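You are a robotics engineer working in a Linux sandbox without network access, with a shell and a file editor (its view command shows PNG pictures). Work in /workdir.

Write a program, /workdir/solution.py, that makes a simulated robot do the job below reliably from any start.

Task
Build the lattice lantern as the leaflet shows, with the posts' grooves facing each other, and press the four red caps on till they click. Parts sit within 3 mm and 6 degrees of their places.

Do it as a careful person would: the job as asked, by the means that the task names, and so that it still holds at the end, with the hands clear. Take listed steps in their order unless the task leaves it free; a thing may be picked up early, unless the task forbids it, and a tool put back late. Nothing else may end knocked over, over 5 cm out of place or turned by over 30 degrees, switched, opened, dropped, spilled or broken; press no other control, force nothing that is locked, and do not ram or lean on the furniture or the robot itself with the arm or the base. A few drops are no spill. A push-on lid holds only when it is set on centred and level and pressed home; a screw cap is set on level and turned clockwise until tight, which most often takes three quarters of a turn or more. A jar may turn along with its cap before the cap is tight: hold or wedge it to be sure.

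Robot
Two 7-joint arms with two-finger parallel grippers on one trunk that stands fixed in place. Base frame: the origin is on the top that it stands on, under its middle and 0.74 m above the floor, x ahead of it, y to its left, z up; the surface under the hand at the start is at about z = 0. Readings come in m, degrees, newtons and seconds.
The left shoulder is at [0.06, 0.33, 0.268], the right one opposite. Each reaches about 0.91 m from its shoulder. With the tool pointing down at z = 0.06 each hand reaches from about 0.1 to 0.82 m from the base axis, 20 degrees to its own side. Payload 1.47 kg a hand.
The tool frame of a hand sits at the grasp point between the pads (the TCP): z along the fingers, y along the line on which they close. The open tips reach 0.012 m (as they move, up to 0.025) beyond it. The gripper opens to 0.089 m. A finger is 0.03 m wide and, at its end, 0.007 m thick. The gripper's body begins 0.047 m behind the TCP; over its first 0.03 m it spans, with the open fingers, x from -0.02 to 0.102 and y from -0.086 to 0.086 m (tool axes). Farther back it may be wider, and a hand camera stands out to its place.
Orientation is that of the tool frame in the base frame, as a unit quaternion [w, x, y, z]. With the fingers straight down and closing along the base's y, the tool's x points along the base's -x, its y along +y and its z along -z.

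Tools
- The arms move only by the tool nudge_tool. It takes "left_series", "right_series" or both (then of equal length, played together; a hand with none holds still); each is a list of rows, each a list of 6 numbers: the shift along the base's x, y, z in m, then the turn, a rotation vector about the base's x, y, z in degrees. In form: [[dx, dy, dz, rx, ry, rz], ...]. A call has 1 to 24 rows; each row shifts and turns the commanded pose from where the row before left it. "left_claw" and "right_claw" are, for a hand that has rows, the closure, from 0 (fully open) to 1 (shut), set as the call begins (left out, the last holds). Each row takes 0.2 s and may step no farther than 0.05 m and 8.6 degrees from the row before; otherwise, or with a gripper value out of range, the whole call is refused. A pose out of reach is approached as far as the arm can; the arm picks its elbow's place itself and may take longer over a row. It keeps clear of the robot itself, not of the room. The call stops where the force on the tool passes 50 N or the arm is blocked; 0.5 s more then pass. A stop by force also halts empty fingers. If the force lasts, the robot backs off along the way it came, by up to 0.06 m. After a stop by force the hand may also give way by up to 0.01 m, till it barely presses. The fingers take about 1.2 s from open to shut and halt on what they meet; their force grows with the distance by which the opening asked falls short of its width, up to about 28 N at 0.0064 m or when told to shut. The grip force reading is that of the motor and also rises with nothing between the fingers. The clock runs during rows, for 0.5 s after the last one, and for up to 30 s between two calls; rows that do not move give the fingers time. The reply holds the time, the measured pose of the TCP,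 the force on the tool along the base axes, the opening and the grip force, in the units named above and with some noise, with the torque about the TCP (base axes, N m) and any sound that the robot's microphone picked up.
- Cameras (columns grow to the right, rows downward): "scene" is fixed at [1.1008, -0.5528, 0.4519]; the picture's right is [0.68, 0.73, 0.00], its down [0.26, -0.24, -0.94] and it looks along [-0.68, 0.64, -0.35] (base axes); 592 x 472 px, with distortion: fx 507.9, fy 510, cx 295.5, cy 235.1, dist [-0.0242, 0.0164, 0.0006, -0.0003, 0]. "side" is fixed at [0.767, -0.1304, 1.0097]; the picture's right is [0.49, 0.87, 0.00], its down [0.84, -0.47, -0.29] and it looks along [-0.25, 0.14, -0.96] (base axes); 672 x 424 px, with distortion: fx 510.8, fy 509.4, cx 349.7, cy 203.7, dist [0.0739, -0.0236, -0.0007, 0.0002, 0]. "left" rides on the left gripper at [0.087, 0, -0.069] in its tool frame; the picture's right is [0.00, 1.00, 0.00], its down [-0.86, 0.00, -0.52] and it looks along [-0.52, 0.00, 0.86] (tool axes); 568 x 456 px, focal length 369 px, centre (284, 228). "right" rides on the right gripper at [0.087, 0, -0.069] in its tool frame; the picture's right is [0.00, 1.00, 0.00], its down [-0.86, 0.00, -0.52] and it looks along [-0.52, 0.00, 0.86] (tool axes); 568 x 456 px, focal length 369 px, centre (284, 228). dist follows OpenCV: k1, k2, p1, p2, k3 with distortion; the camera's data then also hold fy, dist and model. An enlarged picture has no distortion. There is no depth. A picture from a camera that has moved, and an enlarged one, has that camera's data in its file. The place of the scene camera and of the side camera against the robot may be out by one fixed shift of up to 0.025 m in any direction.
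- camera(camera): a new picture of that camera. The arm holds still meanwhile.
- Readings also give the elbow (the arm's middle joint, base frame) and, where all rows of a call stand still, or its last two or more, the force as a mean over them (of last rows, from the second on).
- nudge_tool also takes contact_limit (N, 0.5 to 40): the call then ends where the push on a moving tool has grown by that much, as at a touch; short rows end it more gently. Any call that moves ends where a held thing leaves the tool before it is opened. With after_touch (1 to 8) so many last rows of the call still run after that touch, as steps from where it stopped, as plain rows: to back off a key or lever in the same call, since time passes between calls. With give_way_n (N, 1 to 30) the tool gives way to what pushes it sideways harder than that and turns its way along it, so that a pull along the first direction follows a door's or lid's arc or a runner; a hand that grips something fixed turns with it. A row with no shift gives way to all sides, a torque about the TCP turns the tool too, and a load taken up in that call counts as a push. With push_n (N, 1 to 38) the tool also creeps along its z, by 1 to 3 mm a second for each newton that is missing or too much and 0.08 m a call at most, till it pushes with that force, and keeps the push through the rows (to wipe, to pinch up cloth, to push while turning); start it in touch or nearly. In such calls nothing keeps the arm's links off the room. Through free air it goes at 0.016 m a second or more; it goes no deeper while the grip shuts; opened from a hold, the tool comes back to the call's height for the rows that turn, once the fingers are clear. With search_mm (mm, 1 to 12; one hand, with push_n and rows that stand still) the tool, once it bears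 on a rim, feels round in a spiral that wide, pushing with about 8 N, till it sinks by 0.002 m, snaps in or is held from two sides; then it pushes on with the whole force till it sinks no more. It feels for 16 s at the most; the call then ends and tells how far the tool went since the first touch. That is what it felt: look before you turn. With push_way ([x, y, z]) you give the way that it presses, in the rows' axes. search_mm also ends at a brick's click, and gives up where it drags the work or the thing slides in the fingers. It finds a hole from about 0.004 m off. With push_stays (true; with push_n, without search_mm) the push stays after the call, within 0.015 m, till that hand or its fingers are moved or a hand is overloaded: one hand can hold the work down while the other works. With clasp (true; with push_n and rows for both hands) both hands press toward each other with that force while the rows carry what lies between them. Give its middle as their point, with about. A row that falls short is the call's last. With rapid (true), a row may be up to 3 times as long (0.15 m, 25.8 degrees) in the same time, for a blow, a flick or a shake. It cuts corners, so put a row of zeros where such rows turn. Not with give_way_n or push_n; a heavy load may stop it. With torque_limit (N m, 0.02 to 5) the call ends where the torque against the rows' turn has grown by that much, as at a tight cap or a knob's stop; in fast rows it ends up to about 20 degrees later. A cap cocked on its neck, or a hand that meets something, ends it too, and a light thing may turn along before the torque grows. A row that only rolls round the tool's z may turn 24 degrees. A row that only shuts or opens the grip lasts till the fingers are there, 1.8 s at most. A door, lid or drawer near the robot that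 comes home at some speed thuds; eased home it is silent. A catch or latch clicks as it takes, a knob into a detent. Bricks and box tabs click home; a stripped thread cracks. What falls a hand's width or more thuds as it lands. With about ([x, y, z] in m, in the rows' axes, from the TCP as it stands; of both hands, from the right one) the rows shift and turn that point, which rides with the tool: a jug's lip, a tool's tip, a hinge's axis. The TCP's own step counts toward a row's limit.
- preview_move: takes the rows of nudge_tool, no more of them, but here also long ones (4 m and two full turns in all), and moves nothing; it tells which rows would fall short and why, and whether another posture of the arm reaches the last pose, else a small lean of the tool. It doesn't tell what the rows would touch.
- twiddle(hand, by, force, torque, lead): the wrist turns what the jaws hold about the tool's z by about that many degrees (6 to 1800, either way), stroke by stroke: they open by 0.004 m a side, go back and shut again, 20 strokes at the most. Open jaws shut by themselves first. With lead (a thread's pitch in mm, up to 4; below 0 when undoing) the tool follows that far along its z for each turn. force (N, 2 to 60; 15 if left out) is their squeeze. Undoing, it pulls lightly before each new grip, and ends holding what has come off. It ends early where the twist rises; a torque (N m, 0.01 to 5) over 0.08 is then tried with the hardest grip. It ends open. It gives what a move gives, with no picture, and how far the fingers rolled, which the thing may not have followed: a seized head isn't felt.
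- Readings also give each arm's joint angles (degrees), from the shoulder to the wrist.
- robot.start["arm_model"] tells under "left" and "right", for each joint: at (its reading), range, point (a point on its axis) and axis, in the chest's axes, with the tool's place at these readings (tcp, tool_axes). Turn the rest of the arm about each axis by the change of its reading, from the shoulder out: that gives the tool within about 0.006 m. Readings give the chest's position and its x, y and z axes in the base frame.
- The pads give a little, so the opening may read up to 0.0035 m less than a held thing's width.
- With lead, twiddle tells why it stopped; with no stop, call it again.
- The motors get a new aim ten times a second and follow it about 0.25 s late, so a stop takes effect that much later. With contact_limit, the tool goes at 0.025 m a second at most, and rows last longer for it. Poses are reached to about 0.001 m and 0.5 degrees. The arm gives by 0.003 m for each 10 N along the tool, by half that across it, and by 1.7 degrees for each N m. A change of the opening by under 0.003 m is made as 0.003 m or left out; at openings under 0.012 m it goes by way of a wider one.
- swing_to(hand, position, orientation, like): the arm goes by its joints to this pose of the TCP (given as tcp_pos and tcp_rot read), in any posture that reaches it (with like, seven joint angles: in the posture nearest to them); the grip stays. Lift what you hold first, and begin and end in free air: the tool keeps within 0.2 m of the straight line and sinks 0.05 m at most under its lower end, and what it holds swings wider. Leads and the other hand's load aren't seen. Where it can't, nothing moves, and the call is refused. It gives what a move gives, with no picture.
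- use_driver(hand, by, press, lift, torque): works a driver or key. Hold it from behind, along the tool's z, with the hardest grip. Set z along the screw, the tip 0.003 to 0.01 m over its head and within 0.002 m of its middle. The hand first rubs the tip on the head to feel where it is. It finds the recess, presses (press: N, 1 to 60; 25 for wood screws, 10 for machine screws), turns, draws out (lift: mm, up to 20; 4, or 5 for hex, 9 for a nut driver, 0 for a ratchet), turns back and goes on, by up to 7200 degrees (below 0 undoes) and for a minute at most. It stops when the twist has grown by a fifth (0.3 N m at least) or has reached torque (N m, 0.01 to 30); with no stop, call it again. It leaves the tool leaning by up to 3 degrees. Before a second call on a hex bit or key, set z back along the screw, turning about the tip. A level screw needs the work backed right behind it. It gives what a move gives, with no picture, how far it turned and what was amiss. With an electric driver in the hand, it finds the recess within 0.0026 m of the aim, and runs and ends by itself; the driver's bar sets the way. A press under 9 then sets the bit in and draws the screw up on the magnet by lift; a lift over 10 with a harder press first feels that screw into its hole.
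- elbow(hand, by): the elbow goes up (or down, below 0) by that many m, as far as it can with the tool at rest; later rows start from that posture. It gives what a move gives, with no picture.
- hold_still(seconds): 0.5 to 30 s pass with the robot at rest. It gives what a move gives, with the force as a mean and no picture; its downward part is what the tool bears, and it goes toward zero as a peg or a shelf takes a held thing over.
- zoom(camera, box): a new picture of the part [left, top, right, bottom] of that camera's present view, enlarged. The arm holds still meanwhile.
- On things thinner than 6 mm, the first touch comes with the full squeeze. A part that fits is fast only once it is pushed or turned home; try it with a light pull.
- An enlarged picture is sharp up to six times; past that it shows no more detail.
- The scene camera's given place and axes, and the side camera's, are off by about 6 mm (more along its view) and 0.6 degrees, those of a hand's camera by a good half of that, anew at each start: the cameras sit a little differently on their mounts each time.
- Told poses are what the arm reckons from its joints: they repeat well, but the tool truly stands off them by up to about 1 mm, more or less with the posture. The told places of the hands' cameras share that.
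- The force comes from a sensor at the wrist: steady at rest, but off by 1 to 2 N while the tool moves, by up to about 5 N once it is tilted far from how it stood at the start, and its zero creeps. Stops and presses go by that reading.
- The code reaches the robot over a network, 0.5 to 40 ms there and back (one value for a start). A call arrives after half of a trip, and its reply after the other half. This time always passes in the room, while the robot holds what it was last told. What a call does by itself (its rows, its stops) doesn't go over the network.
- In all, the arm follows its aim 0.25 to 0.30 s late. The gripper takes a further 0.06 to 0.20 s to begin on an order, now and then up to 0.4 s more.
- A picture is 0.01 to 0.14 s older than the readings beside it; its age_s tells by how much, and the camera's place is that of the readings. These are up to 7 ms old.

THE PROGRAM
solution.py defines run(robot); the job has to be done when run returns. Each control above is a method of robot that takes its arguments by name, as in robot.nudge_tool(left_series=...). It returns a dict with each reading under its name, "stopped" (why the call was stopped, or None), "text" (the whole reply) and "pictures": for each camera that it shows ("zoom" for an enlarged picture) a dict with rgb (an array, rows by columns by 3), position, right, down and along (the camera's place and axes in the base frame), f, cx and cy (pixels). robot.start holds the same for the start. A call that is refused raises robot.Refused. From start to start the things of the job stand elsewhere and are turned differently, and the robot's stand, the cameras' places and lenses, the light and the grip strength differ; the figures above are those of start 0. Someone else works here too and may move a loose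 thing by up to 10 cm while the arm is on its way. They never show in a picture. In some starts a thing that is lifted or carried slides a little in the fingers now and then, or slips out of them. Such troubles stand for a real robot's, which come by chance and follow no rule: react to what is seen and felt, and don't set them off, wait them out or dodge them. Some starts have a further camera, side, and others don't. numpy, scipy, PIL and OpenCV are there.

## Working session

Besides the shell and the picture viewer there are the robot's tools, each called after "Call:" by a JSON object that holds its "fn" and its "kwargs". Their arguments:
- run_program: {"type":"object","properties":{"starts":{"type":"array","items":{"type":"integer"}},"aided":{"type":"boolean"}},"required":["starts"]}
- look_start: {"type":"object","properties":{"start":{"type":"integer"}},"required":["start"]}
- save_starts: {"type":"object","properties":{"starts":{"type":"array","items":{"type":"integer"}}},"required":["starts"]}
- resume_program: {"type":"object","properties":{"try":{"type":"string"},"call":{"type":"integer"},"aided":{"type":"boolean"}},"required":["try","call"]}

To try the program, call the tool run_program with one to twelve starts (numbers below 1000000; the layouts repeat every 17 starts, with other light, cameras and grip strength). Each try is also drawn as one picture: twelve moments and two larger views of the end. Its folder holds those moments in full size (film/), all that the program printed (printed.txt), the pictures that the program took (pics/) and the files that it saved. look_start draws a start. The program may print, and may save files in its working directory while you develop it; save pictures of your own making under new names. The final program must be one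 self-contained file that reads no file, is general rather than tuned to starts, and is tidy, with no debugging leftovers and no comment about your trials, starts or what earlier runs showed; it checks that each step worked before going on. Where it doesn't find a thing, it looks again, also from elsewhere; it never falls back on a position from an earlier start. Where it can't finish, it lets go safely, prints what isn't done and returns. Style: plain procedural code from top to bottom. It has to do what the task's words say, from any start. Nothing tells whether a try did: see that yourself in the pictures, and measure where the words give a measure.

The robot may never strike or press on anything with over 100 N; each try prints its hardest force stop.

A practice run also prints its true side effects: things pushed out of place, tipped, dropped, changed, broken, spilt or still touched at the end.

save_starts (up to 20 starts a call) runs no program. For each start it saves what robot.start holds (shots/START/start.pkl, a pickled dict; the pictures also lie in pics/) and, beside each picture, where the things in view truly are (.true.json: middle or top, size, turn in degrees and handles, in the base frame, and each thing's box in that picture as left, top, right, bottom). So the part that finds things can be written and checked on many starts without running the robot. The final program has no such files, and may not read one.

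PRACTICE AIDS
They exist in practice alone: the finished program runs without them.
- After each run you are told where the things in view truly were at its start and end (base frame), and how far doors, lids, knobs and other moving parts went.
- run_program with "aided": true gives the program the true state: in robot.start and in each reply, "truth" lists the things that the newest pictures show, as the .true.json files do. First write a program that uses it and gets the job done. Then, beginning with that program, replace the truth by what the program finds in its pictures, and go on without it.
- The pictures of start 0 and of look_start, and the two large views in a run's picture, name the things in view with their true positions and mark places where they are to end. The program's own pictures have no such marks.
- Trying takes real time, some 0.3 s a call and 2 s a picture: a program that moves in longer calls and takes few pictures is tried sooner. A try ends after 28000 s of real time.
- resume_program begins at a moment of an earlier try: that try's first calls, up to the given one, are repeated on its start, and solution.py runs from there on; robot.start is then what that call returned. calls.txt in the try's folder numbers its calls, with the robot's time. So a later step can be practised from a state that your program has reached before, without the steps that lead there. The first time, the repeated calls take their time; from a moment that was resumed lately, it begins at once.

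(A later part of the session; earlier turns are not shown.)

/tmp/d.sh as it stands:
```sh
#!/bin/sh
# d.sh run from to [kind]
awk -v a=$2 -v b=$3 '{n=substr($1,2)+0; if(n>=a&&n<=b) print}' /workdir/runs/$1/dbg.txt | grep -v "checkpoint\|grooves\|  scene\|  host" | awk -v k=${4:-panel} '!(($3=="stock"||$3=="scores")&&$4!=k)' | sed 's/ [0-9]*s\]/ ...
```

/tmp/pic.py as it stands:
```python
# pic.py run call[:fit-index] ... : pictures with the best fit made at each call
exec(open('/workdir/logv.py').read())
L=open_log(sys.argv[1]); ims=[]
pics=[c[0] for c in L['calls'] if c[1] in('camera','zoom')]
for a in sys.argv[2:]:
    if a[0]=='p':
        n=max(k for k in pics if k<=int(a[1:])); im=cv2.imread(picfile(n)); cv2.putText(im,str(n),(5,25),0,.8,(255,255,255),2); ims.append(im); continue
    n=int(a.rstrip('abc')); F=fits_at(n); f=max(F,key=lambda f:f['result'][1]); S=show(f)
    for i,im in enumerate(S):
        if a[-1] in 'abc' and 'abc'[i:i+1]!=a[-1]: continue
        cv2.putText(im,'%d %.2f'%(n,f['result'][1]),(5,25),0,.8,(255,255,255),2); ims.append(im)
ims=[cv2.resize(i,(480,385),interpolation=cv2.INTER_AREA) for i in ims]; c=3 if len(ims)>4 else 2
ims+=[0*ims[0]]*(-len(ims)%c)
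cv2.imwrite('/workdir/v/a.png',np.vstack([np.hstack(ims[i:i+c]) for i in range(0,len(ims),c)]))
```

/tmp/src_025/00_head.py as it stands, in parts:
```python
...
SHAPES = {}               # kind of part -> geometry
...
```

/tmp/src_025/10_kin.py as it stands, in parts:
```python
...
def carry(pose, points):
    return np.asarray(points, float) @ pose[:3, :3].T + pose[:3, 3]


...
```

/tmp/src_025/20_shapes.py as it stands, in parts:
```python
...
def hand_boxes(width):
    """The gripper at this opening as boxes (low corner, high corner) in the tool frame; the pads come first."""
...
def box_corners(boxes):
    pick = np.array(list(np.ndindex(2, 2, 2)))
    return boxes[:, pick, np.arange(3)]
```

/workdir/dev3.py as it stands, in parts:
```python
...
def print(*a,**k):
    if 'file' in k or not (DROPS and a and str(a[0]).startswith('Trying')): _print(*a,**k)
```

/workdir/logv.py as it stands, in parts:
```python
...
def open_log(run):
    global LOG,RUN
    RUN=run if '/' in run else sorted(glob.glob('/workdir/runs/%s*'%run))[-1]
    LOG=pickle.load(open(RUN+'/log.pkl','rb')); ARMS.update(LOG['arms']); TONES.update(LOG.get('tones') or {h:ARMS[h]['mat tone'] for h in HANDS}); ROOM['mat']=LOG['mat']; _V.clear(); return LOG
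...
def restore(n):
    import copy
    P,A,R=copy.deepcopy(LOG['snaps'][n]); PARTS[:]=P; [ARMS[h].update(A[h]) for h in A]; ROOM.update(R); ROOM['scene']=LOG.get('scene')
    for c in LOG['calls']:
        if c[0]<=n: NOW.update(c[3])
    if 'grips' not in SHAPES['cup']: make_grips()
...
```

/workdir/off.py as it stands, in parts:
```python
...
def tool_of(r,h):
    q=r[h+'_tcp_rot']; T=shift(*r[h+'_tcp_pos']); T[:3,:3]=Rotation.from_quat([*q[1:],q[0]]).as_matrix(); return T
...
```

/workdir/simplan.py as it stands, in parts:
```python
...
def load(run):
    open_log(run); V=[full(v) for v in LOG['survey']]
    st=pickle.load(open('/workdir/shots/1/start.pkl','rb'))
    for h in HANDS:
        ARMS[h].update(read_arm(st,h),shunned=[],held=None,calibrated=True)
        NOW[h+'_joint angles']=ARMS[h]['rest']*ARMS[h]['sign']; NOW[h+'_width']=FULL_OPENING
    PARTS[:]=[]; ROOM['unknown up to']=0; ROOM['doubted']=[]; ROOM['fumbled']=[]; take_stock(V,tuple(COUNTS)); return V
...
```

```bash
cd /workdir && awk '{n=substr($1,2)+0; if(n>=1045&&n<=1566) print}' runs/026_start68/dbg.txt | grep "host\|hold\|feel (0, 0\|DELIVER\|FETCH\|gripped\|push\|seated\|measured\|pressed" | sed 's/ [0-9]*s\]/]/' | cut -c1-150 | head -52
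```

```text
[1072] FETCH frame right seat 0 cost 0.4184 hold (0.0 55.0 25.6|127.28 -127.28 -0.00) open 0.066
[1079] measured frame (426.4 -135.4 26.8|8.25 -1.82 22.67) -> (426.4 -135.5 26.9|8.14 -1.61 22.70) 
[1087] gripped 0.0422 off [-0.6  0.3 -0.8 -0.1  0.3  0.2] [0.2, -0.3, -0.2]
[1089] DELIVER frame seat 0 rise 0.0 q [ 48.  -2.   0. 114.   0.  67. -42.]
[1099]   host post (0.2 1.5 -0.0|-0.60 0.18 0.18) 0.9149 total (0.5 2.4 0.8|-0.83 0.21 -0.08) 
[1099]   host post (0.0 0.0 0.0|0.00 0.00 0.00) 0.0 total (0.3 0.1 0.9|-0.06 0.06 0.30) 
[1099]   host post (0.0 1.9 -0.1|-0.80 0.12 -0.23) 0.9172 total (0.6 2.9 0.7|-1.10 0.13 -0.25) 
[1099]   host post (2.6 0.1 0.4|-0.01 0.09 0.41) 0.8925 total (3.2 1.2 1.2|-0.24 0.26 -0.25) 
[1103] hold frame ('(-0.6 -0.1 1.3|-0.62 -0.34 -0.35)', 1.64, 0.95) ('(-0.6 -0.1 1.3|-0.64 -0.34 -0.37)', 1.52, 0.95) (-0.0 -0.0 0.0|-0.02 -0.01 -0.00
[1109] feel (0, 0) off [-0.6  0.1  0.2  0.1 -0.2  0.1] sunk 0.9817 force [-0.2  0.1  0. ] [6. 7. 1.]
[1140] DELIVER frame seat 0 rise 0.0 q [  39.   -1.    0.  113.   -0.   69. -141.]
[1150]   host post (-0.5 0.0 0.0|-0.07 -0.18 -0.00) 0.8977 total (0.0 2.4 0.9|-0.90 0.04 -0.09) 
[1150]   host post (-0.2 -0.2 0.0|0.08 -0.07 -0.17) 0.7292 total (0.0 -0.1 0.9|0.02 -0.01 0.13) 
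[1150]   host post (0.1 -0.1 -0.0|0.01 0.06 0.34) 0.9151 total (0.7 2.7 0.7|-1.09 0.19 0.09) 
[1150]   host post (0.0 0.0 0.0|0.00 0.00 0.00) 0.0 total (3.2 1.2 1.2|-0.24 0.26 -0.25) 
[1154] hold frame ('(0.2 -0.0 -0.1|0.32 -0.51 0.15)', 1.73, 0.92) ('(0.2 -0.0 -0.1|0.32 -0.51 0.15)', 1.61, 0.92) (0.0 -0.0 -0.0|0.01 0.00 0.00) 0.912
[1160] feel (0, 0) off [ 0.3  0.  -0.4  0.1  0.1 -0. ] sunk 1.0397 force [0.  0.1 1.9] [-6. 11.  1.]
[1191] DELIVER frame seat 0 rise 0.0 q [ 40.  14.   0.  95.  -1.  72. 130.]
[1204]   host post (0.5 -1.0 -0.9|-0.01 -0.09 -0.12) 0.872 total (0.4 1.4 -0.1|-0.91 -0.05 -0.20) 
[1204]   host post (0.1 0.1 -0.0|-0.14 0.00 -0.38) 0.9054 total (0.1 0.0 0.9|-0.12 -0.01 -0.25) 
[1204]   host post (0.0 0.0 0.0|0.00 0.00 0.00) 0.0 total (0.7 2.7 0.7|-1.09 0.19 0.09) 
[1204]   host post (-1.3 -0.4 -0.1|-0.19 0.26 0.40) 0.9138 total (1.8 0.8 1.1|-0.43 0.51 0.14) 
[1208] hold frame ('(0.0 0.3 -0.8|0.26 0.43 0.04)', 1.69, 0.96) ('(0.0 0.3 -0.8|0.28 0.43 0.04)', 1.57, 0.96) (0.0 0.0 -0.0|0.01 0.00 -0.00) 0.9626 
[1214] feel (0, 0) off [ 0.  -0.3 -0.6 -0.1  0.1 -0.1] sunk 5.1015 force [ 0.1 -0.1  0.8] [1. 3. 2.]
[1217] push 5 short 5.5158 force [ 0.   0.  -0.4]
[1219] push 15 short 5.54 force [ 0.2 -0.2  7.8]
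[1221] push 30 short 2.6119 force [ 0.7  0.  11.6]
[1232] seated frame [ 1.3  1.4 11.2] 8.0245 [(1.61, 0.95, 0.2), (1.18, 0.56, 0), (1.16, 0.55, 0.05)] 
[1242] pressed frame left by 4.2956 proud 4.1153 [-0.9 -1.   2.6] 0
[1251] seated frame [ 2.9  2.1 11.7] 9.7646 [(1.6, 0.97, 0.2), (1.37, 0.6, 0.05), (1.2, 0.5, 0)] 
[1259] pressed frame left by -2.0389 proud 4.4553 [-0.6 -1.1  0.9] 0
[1268] seated frame [ 2.8  2.7 11.6] 9.9122 [(1.76, 0.98, 0.05), (1.61, 0.98, 0.2), (1.21, 0.49, 0)] 
[1276] pressed frame left by -2.1201 proud 4.2837 [-0.5 -1.   1. ] 0
[1285] seated frame [ 2.7  2.8 11.8] 9.975 [(1.76, 0.98, 0.05), (1.61, 0.98, 0.2), (1.19, 0.51, 0)] 
[1285] FETCH frame right seat 0 cost 0.2383 hold (0.0 55.0 25.6|-127.28 -127.28 0.00) open 0.066
[1293] measured frame (427.1 21.7 167.6|-9.56 0.60 0.98) -> (428.0 22.0 168.1|-9.39 0.84 1.17) 
[1301] gripped 0.0422 off [ 0.5 -0.8  0.2  0.2  0.2  0.1] [0.1, -0.1, -0.1]
[1303] DELIVER frame seat 0 rise 0.0 q [ 48.  -2.   0. 114.   0.  67. -41.]
[1313]   host post (-0.1 -0.4 -0.1|0.51 0.12 0.80) 0.9239 total (0.3 1.0 -0.1|-0.40 0.07 0.60) 
[1313]   host post (0.0 0.0 0.0|0.00 0.00 0.00) 0.0 total (0.1 0.0 0.9|-0.12 -0.01 -0.25) 
[1313]   host post (-0.2 -1.5 -0.0|0.86 -0.07 -0.12) 0.9425 total (0.5 1.2 0.7|-0.22 0.13 -0.02) 
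[1313]   host post (1.9 0.7 0.2|0.10 0.04 -0.39) 0.9032 total (3.7 1.5 1.3|-0.32 0.56 -0.24) 
[1317] hold frame ('(-0.8 0.1 0.2|-0.15 -0.02 -0.24)', 1.66, 0.98) ('(-0.8 0.1 0.2|-0.15 -0.02 -0.24)', 1.55, 0.98) (-0.0 0.0 0.0|-0.00 -0.00 -0.00) 0
[1323] feel (0, 0) off [ 0.2  0.  -0.3 -0.2  0.2  0.4] sunk 0.601 force [-0.4  0.   0.9] [ 0. -4.  1.]
[1354] DELIVER frame seat 0 rise 0.0 q [  39.   -1.    0.  114.    0.   68. -141.]
[1364]   host post (-0.2 0.0 0.1|0.07 -0.03 -0.71) 0.95 total (0.2 1.0 -0.1|-0.33 0.04 -0.12) 
[1364]   host post (-1.6 0.6 0.1|-0.10 -0.57 0.60) 0.9314 total (-1.5 0.6 0.9|-0.22 -0.58 0.35) 
[1364]   host post (-0.4 -0.7 -0.3|-0.03 0.03 0.15) 0.9341 total (0.1 0.5 0.5|-0.25 0.16 0.13) 
[1364]   host post (0.0 0.0 0.0|0.00 0.00 0.00) 0.0 total (3.7 1.5 1.3|-0.32 0.56 -0.24) 
[1368] hold frame ('(0.2 -0.1 -0.3|-0.29 -0.80 0.07)', 1.76, 0.95) ('(0.2 -0.1 -0.3|-0.30 -0.81 0.07)', 1.65, 0.96) (0.0 -0.0 -0.0|-0.00 -0.01 0.00) 0
[1374] feel (0, 0) off [-0.1  0.2  0.1  0.1 -0.2 -0. ] sunk 0.6483 force [-0.1  0.1  1.2] [-4. -1.  0.]
[1405] DELIVER frame seat 0 rise 0.0 q [  39.   -1.    0.  113.    0.   69. -141.]
```

```bash
cd /workdir && cat /tmp/c.py | head -20; python - <<'EOF'
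import pickle
for run,a,b in (('026_start70',520,700),('026_start81',789,830),('026_start72',680,745)):
    L=pickle.load(open(f'/workdir/runs/{run}/log.pkl','rb')); out=[];last=None
    for n,name,k,r in L['calls']:
        if a<=n<=b and 'left_width' in r:
            w=(round(r['left_width']*1e3,1),round(r['right_width']*1e3,1))
            if last is None or abs(w[0]-last[0])+abs(w[1]-last[1])>0.35: out.append(f"{n}:{name[:3]}:{w[0]}/{r['left_grip_force']}N,{w[1]}"); last=w
    print(run,*out)
EOF
```

```text
exec(open('/workdir/logv.py').read())
L=open_log(sys.argv[1])
for a in sys.argv[2:]:
    x,y=a.split('-'); calls(int(x),int(y)); print()
026_start70 520:nud:26.0/0.1N,88.7 522:nud:14.8/26.5N,88.7 523:nud:6.5/26.2N,88.7 544:swi:6.0/26.3N,88.7 694:nud:6.8/26.2N,88.7 695:nud:6.0/26.5N,88.7 696:nud:6.5/26.3N,88.7 700:nud:29.9/0.1N,88.7
026_start81 789:nud:25.7/0.0N,25.7 791:nud:16.4/28.1N,25.7 792:nud:5.9/27.2N,25.7
026_start72 680:nud:26.5/0.0N,26.0 686:nud:26.5/0.0N,11.1 687:nud:26.5/0.1N,6.3 736:nud:26.5/0.1N,30.0 738:nud:26.5/0.0N,88.4
```

```bash
cd /workdir && /tmp/d.sh 026_start68 1715 1770 cap 200 | grep -v lantern; /tmp/d.sh 026_start68 1891 2040 cap 200 | grep -v lantern; /tmp/d.sh 026_start72 1800 2020 cap 200 | grep -v "lantern"
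```

```text
[1715] TEST DROP cap (561.7 56.7 329.6|32.75 -94.09 3.04)
[1716] SOUND heard thud
[1718] SETBACK test drop
[1719] SETBACK the cap has left the fingers
[1746]    scores cap [(1.76, 0), (1.76, 0), (1.75, 0), (1.51, 0), (1.49, 0)]
[1746] stock cap 2 of 2 (556.6 146.1 21.9|40.20 80.55 -42.22) (544.7 385.4 23.3|124.65 -12.35 117.03)
[1746] FETCH cap left seat None cost 30.1715 hold (-18.0 0.0 17.0|0.00 90.00 0.00) open 0.0444
[1754]    scores cap [(1.87, 0), (1.85, 0), (1.22, 0.1), (1.2, 0)]
[1754] measured cap (544.7 385.4 23.3|124.85 -13.04 117.35) -> (545.3 385.0 24.5|125.82 -11.71 114.33) 
[1759] last look 1.516 0.9462
[1762] gripped 0.0201 off [ 0.2  0.3 -0.6  0.   0.5  0.3] [-1.3, -1.0, 0.8]
[1764] LAY DOWN (350.9 -130.2 22.2|100.84 -41.77 100.84) 0.0
[1770] hold cap ('(0.9 0.2 1.2|-0.04 -2.85 1.02)', 1.71, 0.79) ('(0.1 0.2 2.3|-0.06 -5.10 1.06)', 1.68, 0.89) (-0.5 0.0 0.7|0.00 -1.54 0.06) 0.8902 
[1891] TEST DROP cap (344.0 -43.1 259.6|-25.45 3.15 -56.77)
[1892] SOUND heard thud
[1894] SETBACK test drop
[1895] SETBACK the cap has left the fingers
[1924]    scores cap [(1.1, 0), (1.06, 0.1), (1.04, 0), (0.95, 0.1)]
[1924] stock cap 1 of 1 (337.3 -4.3 25.4|-75.76 66.39 73.45)
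[1933]    scores cap [(0.93, 0), (0.91, 0), (0.84, 0.1), (0.84, 0.1)]
[1933] measured cap (337.3 -4.3 25.4|-64.97 -73.58 -63.41) -> (338.0 20.0 21.5|82.72 60.60 -78.36) 
[1933] SETBACK no cap can be gripped where it lies
[1961]    scores cap [(1.39, 0), (1.34, 0), (1.31, 0.1), (1.28, 0.1)]
[1961] stock cap 1 of 1 (337.4 20.1 22.7|80.52 63.54 -78.29)
[1969]    scores cap [(1.55, 0), (1.55, 0), (1.45, 0.1), (1.42, 0.1)]
[1969] measured cap (337.4 20.1 22.7|60.27 -76.55 58.50) -> (338.1 19.9 23.0|61.99 -71.88 52.73) 
[1969] SETBACK no cap can be gripped where it lies
[1998]    scores cap [(0.66, 0.1), (0.62, 0.1), (0.59, 0.1), (0.57, 0.1)]
[1998] stock cap 0 of 1
[1998] SETBACK no cap is seen
[2024]    scores cap [(1.1, 0), (1.02, 0.1), (0.98, 0.1), (0.97, 0.1)]
[2024] stock cap 1 of 1 (336.8 20.1 22.0|76.55 64.50 -76.19)
[2032]    scores cap [(1.55, 0), (1.54, 0), (1.41, 0.1), (1.41, 0.1)]
[2032] measured cap (336.8 20.1 22.0|62.23 -73.75 62.01) -> (337.9 20.0 22.6|60.68 -73.42 54.81) 
[2032] SETBACK no cap can be gripped where it lies
[1800] TEST DROP cap (556.7 342.6 91.5|93.15 -44.44 90.02)
[1803] SETBACK test drop
[1804] SETBACK the cap has left the fingers
[1830]    scores cap [(1.76, 0), (1.75, 0), (1.69, 0), (1.68, 0), (1.68, 0), (1.68, 0), (1.67, 0)]
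[1830] stock cap 4 of 4 (544.4 329.2 22.6|111.29 29.64 -110.62) (555.3 342.1 21.8|40.07 77.50 -46.17) (547.0 162.0 23.3|49.53 82.71 -46.13) (532.3 83.8 23.5|108.36 -37.45 102.14)
[1838]    scores cap [(1.89, 0), (1.88, 0), (1.37, 0), (1.22, 0.1)]
[1838] measured cap (555.3 342.1 21.8|88.01 -46.72 97.34) -> (555.0 343.1 23.7|42.29 81.90 -43.11) 
[1838] DRAG left (562.9 331.9 58.1|-159.79 82.87 0.00) [0. 0. 0.] [30.  0.  0.] 5.2816
[1843] touched [  -0.5    0.1    2.1 -150.7  207.2  -52.1]
[1844] leg [ -31.     0.3    3.3 -252.5  260.1  102.4] [0.3, 1.2, 3.5]
[1854]    scores cap [(1.84, 0), (1.23, 0.2), (1.12, 0.1), (1.03, 0)]
[1854] measured cap (585.0 343.1 23.7|93.60 -48.54 94.76) -> (564.3 349.0 24.9|53.57 82.43 -42.71) 
[1854] DRAG left (570.9 337.0 58.1|91.90 154.77 -0.00) [  0. -40.   0.] [-10. -40.   0.] 6.0201
[1858] touched [ -0.3  -0.1   2.2  98.5 -58.5 -63.5]
[1859] leg [  -0.    40.2    6.9 -354.3   77.    93.6] [0.1, 0.1, 0.4]
[1860] leg [   9.8   40.4   13.  -295.7  175.6   93.6] [-0.1, 0.1, 0.4]
[1869]    scores cap [(0.04, 0)]
[1869] measured cap (554.3 309.0 24.9|94.45 -56.08 86.32) -> 
[1869] SETBACK the cap is not where it was
[1894]    scores cap [(1.75, 0), (1.75, 0), (1.72, 0), (1.72, 0), (1.66, 0), (1.65, 0), (1.61, 0), (1.53, 0.1)]
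[1894] stock cap 4 of 4 (544.5 329.6 24.2|113.54 29.54 -109.81) (547.0 162.4 23.9|94.14 -55.31 87.83) (553.4 344.2 23.1|39.48 86.30 -37.90) (532.6 84.1 23.4|29.80 89.55 -31.54)
[1902]    scores cap [(1.91, 0), (1.9, 0), (1.33, 0), (1.27, 0.1)]
[1902] measured cap (553.4 344.2 23.1|100.51 -46.08 96.13) -> (553.1 344.7 25.2|41.19 88.14 -35.96) 
[1902] DRAG left (562.1 334.4 58.4|74.46 163.88 -0.00) [ 0. 40.  0.] [-26.  40.   0.] 6.5069
[1906] touched [ -0.1  -0.4   2.7  -0.   -0.  311.9]
[1907] STOPPED nudge_tool stopped in row 8 (left hand): the force on the tool passed its limit at 50 N (the readings are from after the stop); the commanded pose is now the measured one
[1907] leg [  -0.4  -31.8    1.6 -407.9  -66.5 -200.4] [-0.7, 2.0, 3.7]
[1908] leg [  25.3  -30.8    3.2 -151.8  -56.9 -200.4] [-0.6, 0.0, 2.4]
[1920]    scores cap [(1.08, 0.1), (1.07, 0.2), (1.07, 0.1), (1.04, 0)]
[1920] measured cap (527.1 384.7 25.2|103.22 -46.90 94.46) -> (563.5 350.9 10.5|72.68 13.62 -143.74) 
[1920] FETCH cap left seat 3 cost 15.4027 hold (18.0 -0.0 17.0|127.28 -0.00 -127.28) open 0.0444
[1928]    scores cap [(1.74, 0), (1.71, 0), (1.32, 0), (1.18, 0.1)]
[1928] measured cap (544.5 329.6 24.2|22.90 -89.98 22.09) -> (544.6 329.6 23.9|115.00 37.26 -110.12) 
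[1933] last look 1.946 0.956
[1935] SETBACK the fingers met something beside the cap
[1935] FETCH cap left seat 3 cost 16.2764 hold (-18.0 0.0 17.0|0.00 90.00 0.00) open 0.0444
[1944]    scores cap [(1.81, 0), (1.78, 0), (1.24, 0), (1.19, 0.1)]
[1944] measured cap (544.6 329.6 23.9|24.64 -91.66 22.96) -> (544.0 329.7 25.1|27.90 -91.89 21.47) 
[1949] last look 1.5226 0.9535
[1951] SETBACK the fingers met something beside the cap
[1962]    scores cap [(1.86, 0), (1.34, 0.2), (1.16, 0.1), (1.11, 0.2)]
[1962] measured cap (544.0 329.7 25.1|25.77 -92.67 23.51) -> (544.7 329.3 23.8|20.33 -92.03 24.61) 
[1962] DRAG left (538.8 311.3 54.7|43.06 -169.52 -22.32) [  0. -60.   0.] [  0. -60.   0.] 6.7239
[1969] touched [ -0.5  -0.6   0.2  47.5 112.8 272.6]
[1970] leg [  -0.6   59.3   18.2 -104.6 -333.  -274.4] [-0.3, 1.8, 3.0]
[1982]    scores cap [(0.03, 0)]
[1982] measured cap (544.7 269.3 23.8|23.15 -91.14 21.87) -> 
[1982] SETBACK the cap is not where it was
[2009]    scores cap [(1.73, 0), (1.73, 0), (1.73, 0), (1.7, 0), (1.7, 0), (1.61, 0), (1.42, 0), (1.37, 0), (1.36, 0.1)]
[2009] stock cap 4 of 4 (546.9 161.8 25.0|50.28 83.79 -45.66) (547.7 322.8 22.9|113.56 28.16 -111.11) (532.2 83.6 24.4|30.83 88.41 -29.72) (552.6 351.6 22.5|63.20 68.60 -65.39)
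[2009] FETCH cap left seat 3 cost 19.9136 hold (18.0 -0.0 17.0|127.28 -0.00 -127.28) open 0.0444
[2017]    scores cap [(1.86, 0), (1.86, 0), (1.32, 0), (1.24, 0.1)]
[2017] measured cap (547.7 322.8 22.9|21.76 -89.47 21.25) -> (548.0 323.3 23.9|115.62 20.39 -104.92) 
```

```bash
cd /workdir && cat /tmp/t10.py; /tmp/d.sh 026_start81 598 760 panel 170 | grep -v "lantern\|scores"; /tmp/d.sh 026_start72 635 690 panel 170 | grep -v "lantern\|scores"; python /tmp/pic.py 026_start81 632a 637 660 705 737 756
```

```text
exec(open('/workdir/logv.py').read())
def dbg(*a): pass
import re
for run in sys.argv[1:]:
    L=open_log(run); C={c[0]:c for c in L['calls']}
    for l in open(RUN+'/dbg.txt'):
        m=re.match(r'\[(\d+) .*(met something beside|gripped)',l)
        if not m: continue
        n=int(m[1]); k=max(s for s in L['snaps'] if s<n-3); restore(k)
        f=[f for f in L['fits'] if f['who']=='close_in' and f['at']<n][-1]
        if f['items'][0][0]!='panel': continue
        pose=f['items'][0][1]; h=f['views'][0]['camera']; a=f['at']
        if pose[2,2]>0.97: continue
        e=max(j for j in range(a,n+1) if 'contact_limit' in C[j][2])
        T0=tool_of(C[a-1][3],h); T=tool_of(C[e][3],h); w=C[e][3][h+'_width']; B=hand_boxes(w)
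        go=(inv(T0)@T)[:3,3]*1e3
        sk=skin(SHAPES['panel']['bodies'][0],0.001)
        out=[]
        for P in (pose,f['result'][0]@pose):
            pts=carry(inv(T)@P,sk); out.append([round(distance_to(B[i:i+1],pts)*1e3,1) for i in range(len(B))])
        near=sorted((round(distance_to(B,carry(inv(T)@p,SHAPES[kk]['skin']))*1e3,1),kk) for kk,p in f['others'])[:2]
        nrm=(inv(T)@pose)[:3,1]
        print(run[-2:],n,m[2][:7],'went',go.round(1),'w',round(w*1e3,1),'panel',out[0][:4],min(out[0][4:]),'last',out[1][:2],near,'floor',round(floor_room(T,B)*1e3,1),'lean',round(np.degrees(np.arccos(abs(nrm[1])))),'dF',(T[:3,:3].T@(np.array(C[e][3][h+'_contact_force'])-C[a-1][3][h+'_contact_force'])).round(1),'dM',(T[:3,:3].T@(np.array(C[e][3][h+'_moment'])-C[a-1][3][h+'_moment'])*100).round(0))
[598] SETBACK the panel has left the fingers
[624] stock panel 1 of 1 (541.2 276.0 21.9|81.05 -8.98 5.12)
[624] FETCH panel left seat 2 cost 22.6508 hold (48.5 -0.0 99.2|173.87 -0.00 -46.59) open 0.026
[632] measured panel (541.2 276.0 21.9|81.05 -8.98 5.12) -> (540.8 275.7 22.6|80.64 -9.35 5.28) 
[637] last look 0.2731 0.9508
[639] SETBACK the fingers met something beside the panel
[647] measured panel (540.8 275.7 22.6|80.64 -9.35 5.28) -> (540.9 277.6 23.0|80.77 -9.57 5.64) 
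[647] FETCH panel left seat 2 cost 27.7886 hold (22.5 0.0 121.2|-0.00 -150.00 -0.00) open 0.026
[655] measured panel (540.9 277.6 23.0|80.77 -9.57 5.64) -> (540.3 277.9 23.1|80.70 -9.37 5.55) 
[660] last look 0.5819 0.9585
[662] SETBACK the fingers met something beside the panel
[662] DRAG left (537.5 230.0 59.0|-179.98 2.72 0.00) [0. 0. 0.] [-39.6  39.6   0. ] 9.1965
[666] touched [  0.    0.4  -2.7   0.    0.  104.1]
[667] leg [  40.8  -40.7   10.  -234.3 -340.2  104.1] [0.4, -0.9, 0.3]
[677] measured panel (500.7 317.5 23.1|80.70 -9.37 5.55) -> (487.4 235.1 21.9|56.97 64.44 64.95) 
[677] DRAG left (535.1 233.5 58.9|-123.40 131.05 0.00) [0. 0. 0.] [-36.8  36.8   0. ] 9.4759
[681] touched [   0.     0.2   -2.1   -9.7 -323.9  121. ]
[682] leg [ 36.7 -36.2   9.8   9.7 324.1  42.5] [0.5, -1.3, 2.4]
[691] measured panel (450.6 271.9 21.9|56.97 64.44 64.95) -> (487.3 235.5 22.2|57.03 64.53 64.74) 
[691] FETCH panel right seat 2 cost 23.062 hold (48.5 -0.0 99.2|173.87 -0.00 -46.59) open 0.026
[700] measured panel (487.3 235.5 22.2|57.03 64.53 64.74) -> (486.1 235.1 21.6|56.98 64.40 65.01) 
[705] last look 0.1572 0.9738
[707] SETBACK the fingers met something beside the panel
[707] DRAG right (515.8 234.6 51.9|113.32 106.73 28.60) [0. 0. 0.] [-35.4  35.4   0. ] 9.6676
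[712] touched [  2.3   0.1  -4.2 152.6  15.  386.2]
[713] leg [ 37.5 -34.    6.9 152.6  15.  386.2] [1.2, -0.1, 0.5]
[724] measured panel (450.7 270.5 21.6|56.98 64.40 65.01) -> (479.0 244.3 19.0|57.60 64.34 64.30) 
[724] FETCH panel left seat 2 cost 26.125 hold (-22.5 0.0 114.2|0.00 150.00 0.00) open 0.026
[731] measured panel (479.0 244.3 19.0|57.60 64.34 64.30) -> (478.6 244.6 19.0|57.77 64.42 64.23) 
[736] last look 0.1561 0.9609
[739] SETBACK the fingers met something beside the panel
[739] FETCH panel right seat 2 cost 27.1685 hold (-22.5 0.0 114.2|0.00 150.00 0.00) open 0.026
[750] measured panel (478.6 244.6 19.0|57.77 64.42 64.23) -> (478.4 244.4 18.7|58.23 64.63 64.31) 
[755] last look 0.3239 0.9825
[758] SETBACK the fingers met something beside the panel
[758] DRAG left (526.3 242.2 54.8|131.59 122.82 -0.00) [-14.1 -14.1   0. ] [-35.4   7.1   0. ] 9.7565
[635] seated panel [-0.   0.5 -0.8] 0.2387 [(1.8, 0.97, 0), (1.74, 0.96, 0.05), (1.6, 0.97, 0.2)] 
[635] FETCH panel left seat 2 cost 19.8064 hold (0.0 -0.0 114.6|180.00 -0.00 -0.00) open 0.026
[644] measured panel (461.9 251.0 30.7|89.95 -4.49 4.38) -> (462.8 251.8 26.8|88.83 -10.62 8.66) 
[649] last look 1.1418 0.8107
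[651] SETBACK the fingers met something beside the panel
[651] FETCH panel right seat 2 cost 21.3754 hold (-48.5 -0.0 99.2|-173.87 0.00 -46.59) open 0.026
[660] measured panel (462.8 251.8 26.8|88.83 -10.62 8.66) -> (461.3 250.7 25.5|88.59 -10.63 9.33) 
[665] last look 0.1698 0.9779
[668] SETBACK the fingers met something beside the panel
[668] FETCH panel right seat 2 cost 22.3724 hold (48.5 0.0 106.2|-0.00 -150.00 -0.00) open 0.026
[678] measured panel (461.3 250.7 25.5|88.59 -10.63 9.33) -> (461.7 250.7 26.1|89.03 -12.02 9.49) 
[683] last look 0.3921 0.9422
[686] gripped 0.0111 off [-1.  -0.1 -3.8 -0.4 -0.3 -0.1] [0.8, 0.7, 3.3]
[688] DELIVER panel seat 2 rise 0.002 q [  58.   -3.    0.  112.  -30.   58. -109.]
[690] REFUSED swing_to a move was refused: it found no way there; nothing movedTraceback (most recent call last):
  File "/tmp/pic.py", line 8, in <module>
    n=int(a.rstrip('abc')); F=fits_at(n); f=max(F,key=lambda f:f['result'][1]); S=show(f)
                                            ~~~^^^^^^^^^^^^^^^^^^^^^^^^^^^^^^^
ValueError: max() iterable argument is empty
```

View /workdir/v/a.png

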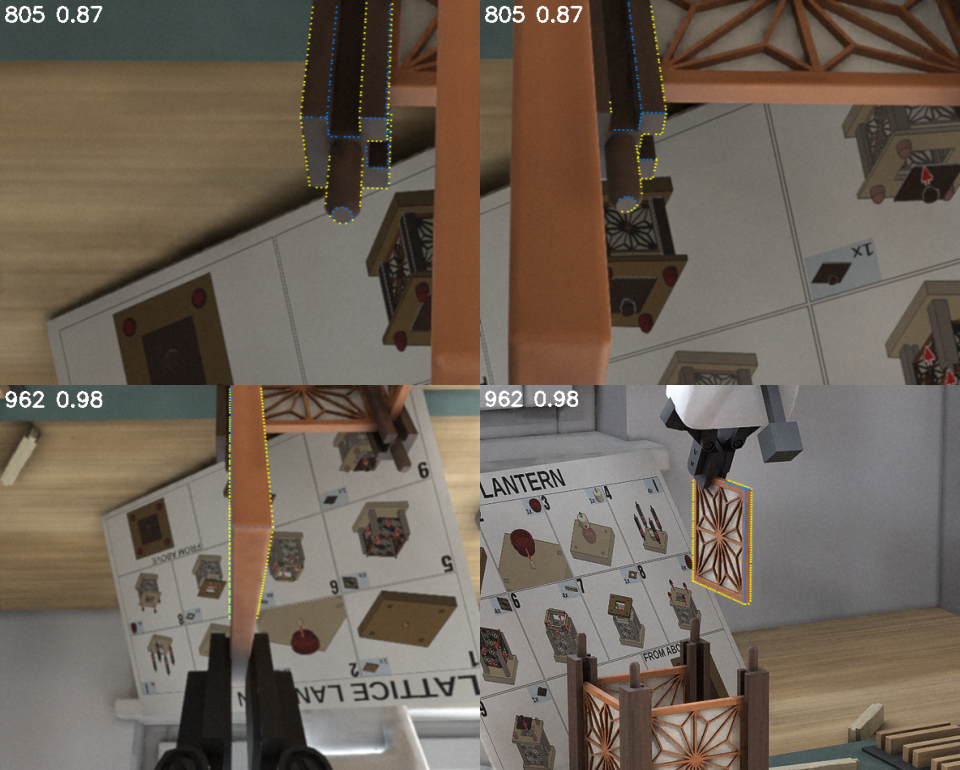

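```bash
cd /workdir && python /tmp/t10.py 026_start81 026_start72 026_start70 026_start68; python /tmp/pic.py 026_start81 632a 637 660 705 736 755
```

```text
81 639 met som went [-1.3  1.  35.3] w 25.7 panel [np.float64(3.9), np.float64(4.2), np.float64(4.9), np.float64(11.9)] 23.9 last [np.float64(4.1), np.float64(4.0)] [(np.float64(2.9), 'post'), (np.float64(12.0), 'rail')] floor 12.7 lean 45 dF [ 0.3 -0.   0. ] dM [ 0. -4.  0.]
81 662 met som went [-0.   0.7 16.3] w 26.0 panel [np.float64(22.7), np.float64(15.4), np.float64(29.8), np.float64(24.0)] 30.0 last [np.float64(23.0), np.float64(15.8)] [(np.float64(30.0), 'base'), (np.float64(30.0), 'candle')] floor 19.0 lean 45 dF [-0.1  0.6  0.4] dM [-3.  1.  1.]
81 707 met som went [ 0.1  0.2 33.2] w 25.7 panel [np.float64(2.7), np.float64(6.1), np.float64(5.3), np.float64(13.7)] 25.0 last [np.float64(2.7), np.float64(6.0)] [(np.float64(3.2), 'post'), (np.float64(17.1), 'rail')] floor 14.5 lean 45 dF [ 0.2 -1.1 -1.6] dM [-3. -2.  1.]
81 739 met som went [-0.2  0.4 41.9] w 26.0 panel [np.float64(0.0), np.float64(5.3), np.float64(7.0), np.float64(5.4)] 21.8 last [np.float64(0.0), np.float64(5.4)] [(np.float64(6.6), 'post'), (np.float64(8.3), 'rail')] floor 7.8 lean 45 dF [ 0.4  1.1 -1.4] dM [-5. -5. -2.]
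81 758 met som went [-0.5  0.9 42.2] w 26.0 panel [np.float64(0.0), np.float64(5.6), np.float64(5.9), np.float64(5.6)] 21.1 last [np.float64(0.0), np.float64(5.7)] [(np.float64(7.0), 'rail'), (np.float64(7.1), 'post')] floor 5.7 lean 45 dF [ 1.6  1.1 -2.1] dM [-6. -6. -4.]
81 791 gripped went [ 0.1 -0.7 45. ] w 25.7 panel [np.float64(2.5), np.float64(3.1), np.float64(10.2), np.float64(3.2)] 20.9 last [np.float64(2.7), np.float64(3.2)] [(np.float64(14.9), 'rail'), (np.float64(30.0), 'base')] floor 2.0 lean 45 dF [-0.4  0.1  0.1] dM [ 2.  5. -1.]
72 651 met som went [-0.1  0.3 17.4] w 26.5 panel [np.float64(18.0), np.float64(24.7), np.float64(26.4), np.float64(30.0)] 30.0 last [np.float64(19.0), np.float64(25.5)] [(np.float64(29.0), 'rail'), (np.float64(30.0), 'base')] floor 15.2 lean 45 dF [-0.4  0.1  0.3] dM [2. 3. 0.]
72 668 met som went [-1.3 -0.7 41.3] w 26.0 panel [np.float64(5.8), np.float64(0.0), np.float64(5.9), np.float64(6.5)] 19.7 last [np.float64(5.7), np.float64(0.0)] [(np.float64(12.2), 'cap'), (np.float64(28.6), 'rail')] floor 4.0 lean 45 dF [ 1.  -2.2 -0.7] dM [ 4. -3.  4.]
72 686 gripped went [ 0.4  0.4 45.4] w 26.0 panel [np.float64(1.1), np.float64(6.3), np.float64(8.6), np.float64(6.4)] 22.6 last [np.float64(1.0), np.float64(6.3)] [(np.float64(7.7), 'post'), (np.float64(12.6), 'cap')] floor 7.6 lean 45 dF [-0.  -0.7 -0.2] dM [-10.   1.   0.]
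70 522 gripped went [-1.6 -0.4 45. ] w 26.0 panel [np.float64(1.2), np.float64(5.7), np.float64(8.8), np.float64(5.9)] 22.3 last [np.float64(1.3), np.float64(6.0)] [(np.float64(7.7), 'rail'), (np.float64(16.0), 'panel')] floor 16.6 lean 45 dF [-0.2 -0.1 -0.3] dM [-2.  4. -0.]
```

View /workdir/v/a.png

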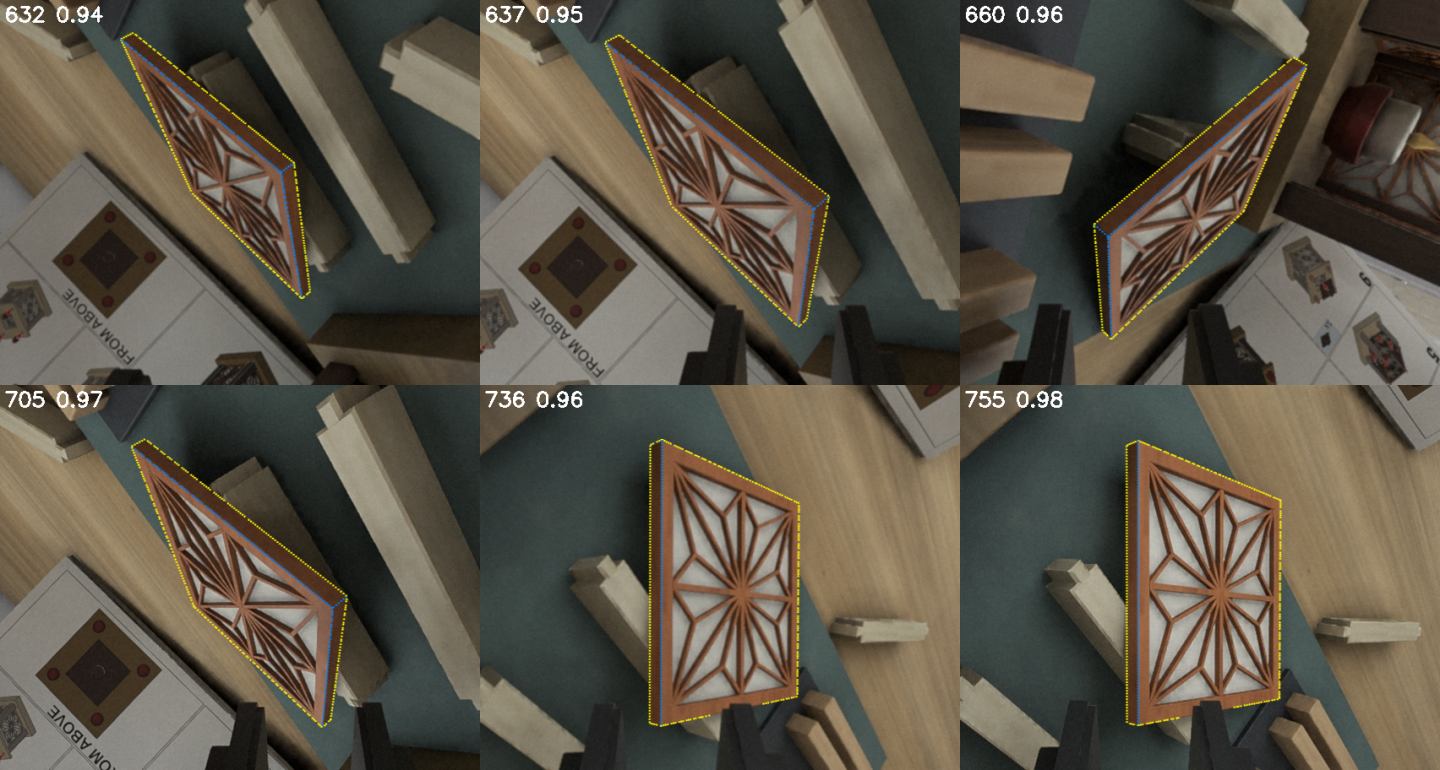

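```bash
cd /workdir && cat > /tmp/t13.py <<'EOF'
exec(open('/workdir/logv.py').read())
def dbg(*a): pass
for run,n in (('026_start81',662),('026_start72',651),('026_start81',639),('026_start81',707)):
    L=open_log(run); C={c[0]:c for c in L['calls']}
    k=max(s for s in L['snaps'] if s<n-3); restore(k)
    f=[f for f in L['fits'] if f['who']=='close_in' and f['at']<n][-1]; h=f['views'][0]['camera']; a=f['at']
    e=max(j for j in range(a,n+1) if 'contact_limit' in C[j][2]); r=C[e][3]
    print(run,n,r['stopped'],r.get('text','')[:0])
    T=tool_of(r,h); B=hand_boxes(r[h+'_width'])
    res=[]
    for kk,p in f['others']:
        pts=carry(inv(T)@p,SHAPES[kk]['skin']); d=np.maximum(np.maximum(B[:,0,None]-pts,pts-B[:,1,None]),0); d=norm(d,axis=2); res.append((round(d.min()*1e3,1),kk,int(d.min(axis=1).argmin())))
    print(sorted(res)[:5]); print('tcp',T[:3,3]*1e3,'z',T[:3,2].round(2),'y',T[:3,1].round(2),'low',[round(carry(T,box_corners(B[i:i+1]))[...,2].min()*1e3) for i in range(len(B))], 'q',r[h+'_joint angles'])
    print('racks',[ (kk,(p[:3,3]*1e3).round()) for kk,p in f['others'] if kk=='panel rack'])
EOF
python /tmp/t13.py
```

```text
026_start81 662 stopped in row 6 (left hand): the force on the tool changed by as much as was asked; the commanded pose now lies on the row's line, as far along as the tool got 
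[(np.float64(48.8), 'rail', 5), (np.float64(74.4), 'rail', 0), (np.float64(109.3), 'cap', 13), (np.float64(118.5), 'rail', 0), (np.float64(155.9), 'base', 0)]
tcp [590.8 305.6  63.9] z [-0.42 -0.69 -0.59] y [-0.16 -0.59  0.79] low [57, 31, 63, 32, 81, 42, 89, 38, 115, 33, 45, 68, 99, 72, 97] q [-14.3, 54.5, 1.6, 70.9, 34.0, 96.2, -43.9]
racks []
026_start72 651 stopped in row 6 (left hand): the force on the tool changed by as much as was asked; the commanded pose now lies on the row's line, as far along as the tool got 
[(np.float64(29.0), 'rail', 1), (np.float64(52.6), 'cap', 4), (np.float64(76.5), 'rail', 1), (np.float64(92.3), 'cap', 10), (np.float64(115.9), 'cap', 1)]
tcp [456.4 277.6  61.8] z [ 0.13 -0.72 -0.68] y [ 0.17  0.7  -0.7 ] low [27, 51, 30, 58, 43, 78, 42, 87, 40, 112, 50, 75, 108, 69, 97] q [37.0, 18.5, -51.3, 140.0, 73.8, 65.6, 103.7]
racks []
026_start81 639 stopped in row 9 (left hand): the force on the tool changed by as much as was asked; the commanded pose now lies on the row's line, as far along as the tool got 
[(np.float64(2.9), 'post', 11), (np.float64(12.0), 'rail', 2), (np.float64(18.1), 'panel', 11), (np.float64(25.9), 'base', 8), (np.float64(32.8), 'rail', 10)]
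tcp [543.2 173.9  59.6] z [-0.36  0.52 -0.78] y [ 0.07 -0.81 -0.58] low [25, 44, 29, 52, 46, 74, 48, 84, 48, 108, 56, 85, 116, 69, 99] q [26.4, 47.5, 0.1, 77.3, -17.8, 90.7, 42.8]
racks []
026_start81 707 stopped in row 9 (right hand): the force on the tool changed by as much as was asked; the commanded pose now lies on the row's line, as far along as the tool got 
[(np.float64(3.2), 'post', 11), (np.float64(17.1), 'rail', 4), (np.float64(18.1), 'panel', 11), (np.float64(28.1), 'base', 8), (np.float64(36.1), 'rail', 10)]
tcp [540.7 179.2  61.3] z [-0.35  0.52 -0.77] y [ 0.07 -0.81 -0.58] low [26, 46, 31, 54, 48, 76, 49, 86, 50, 110, 58, 87, 117, 71, 101] q [33.8, 58.7, 3.3, 62.1, 41.0, 64.9, 4.6]
racks []
```

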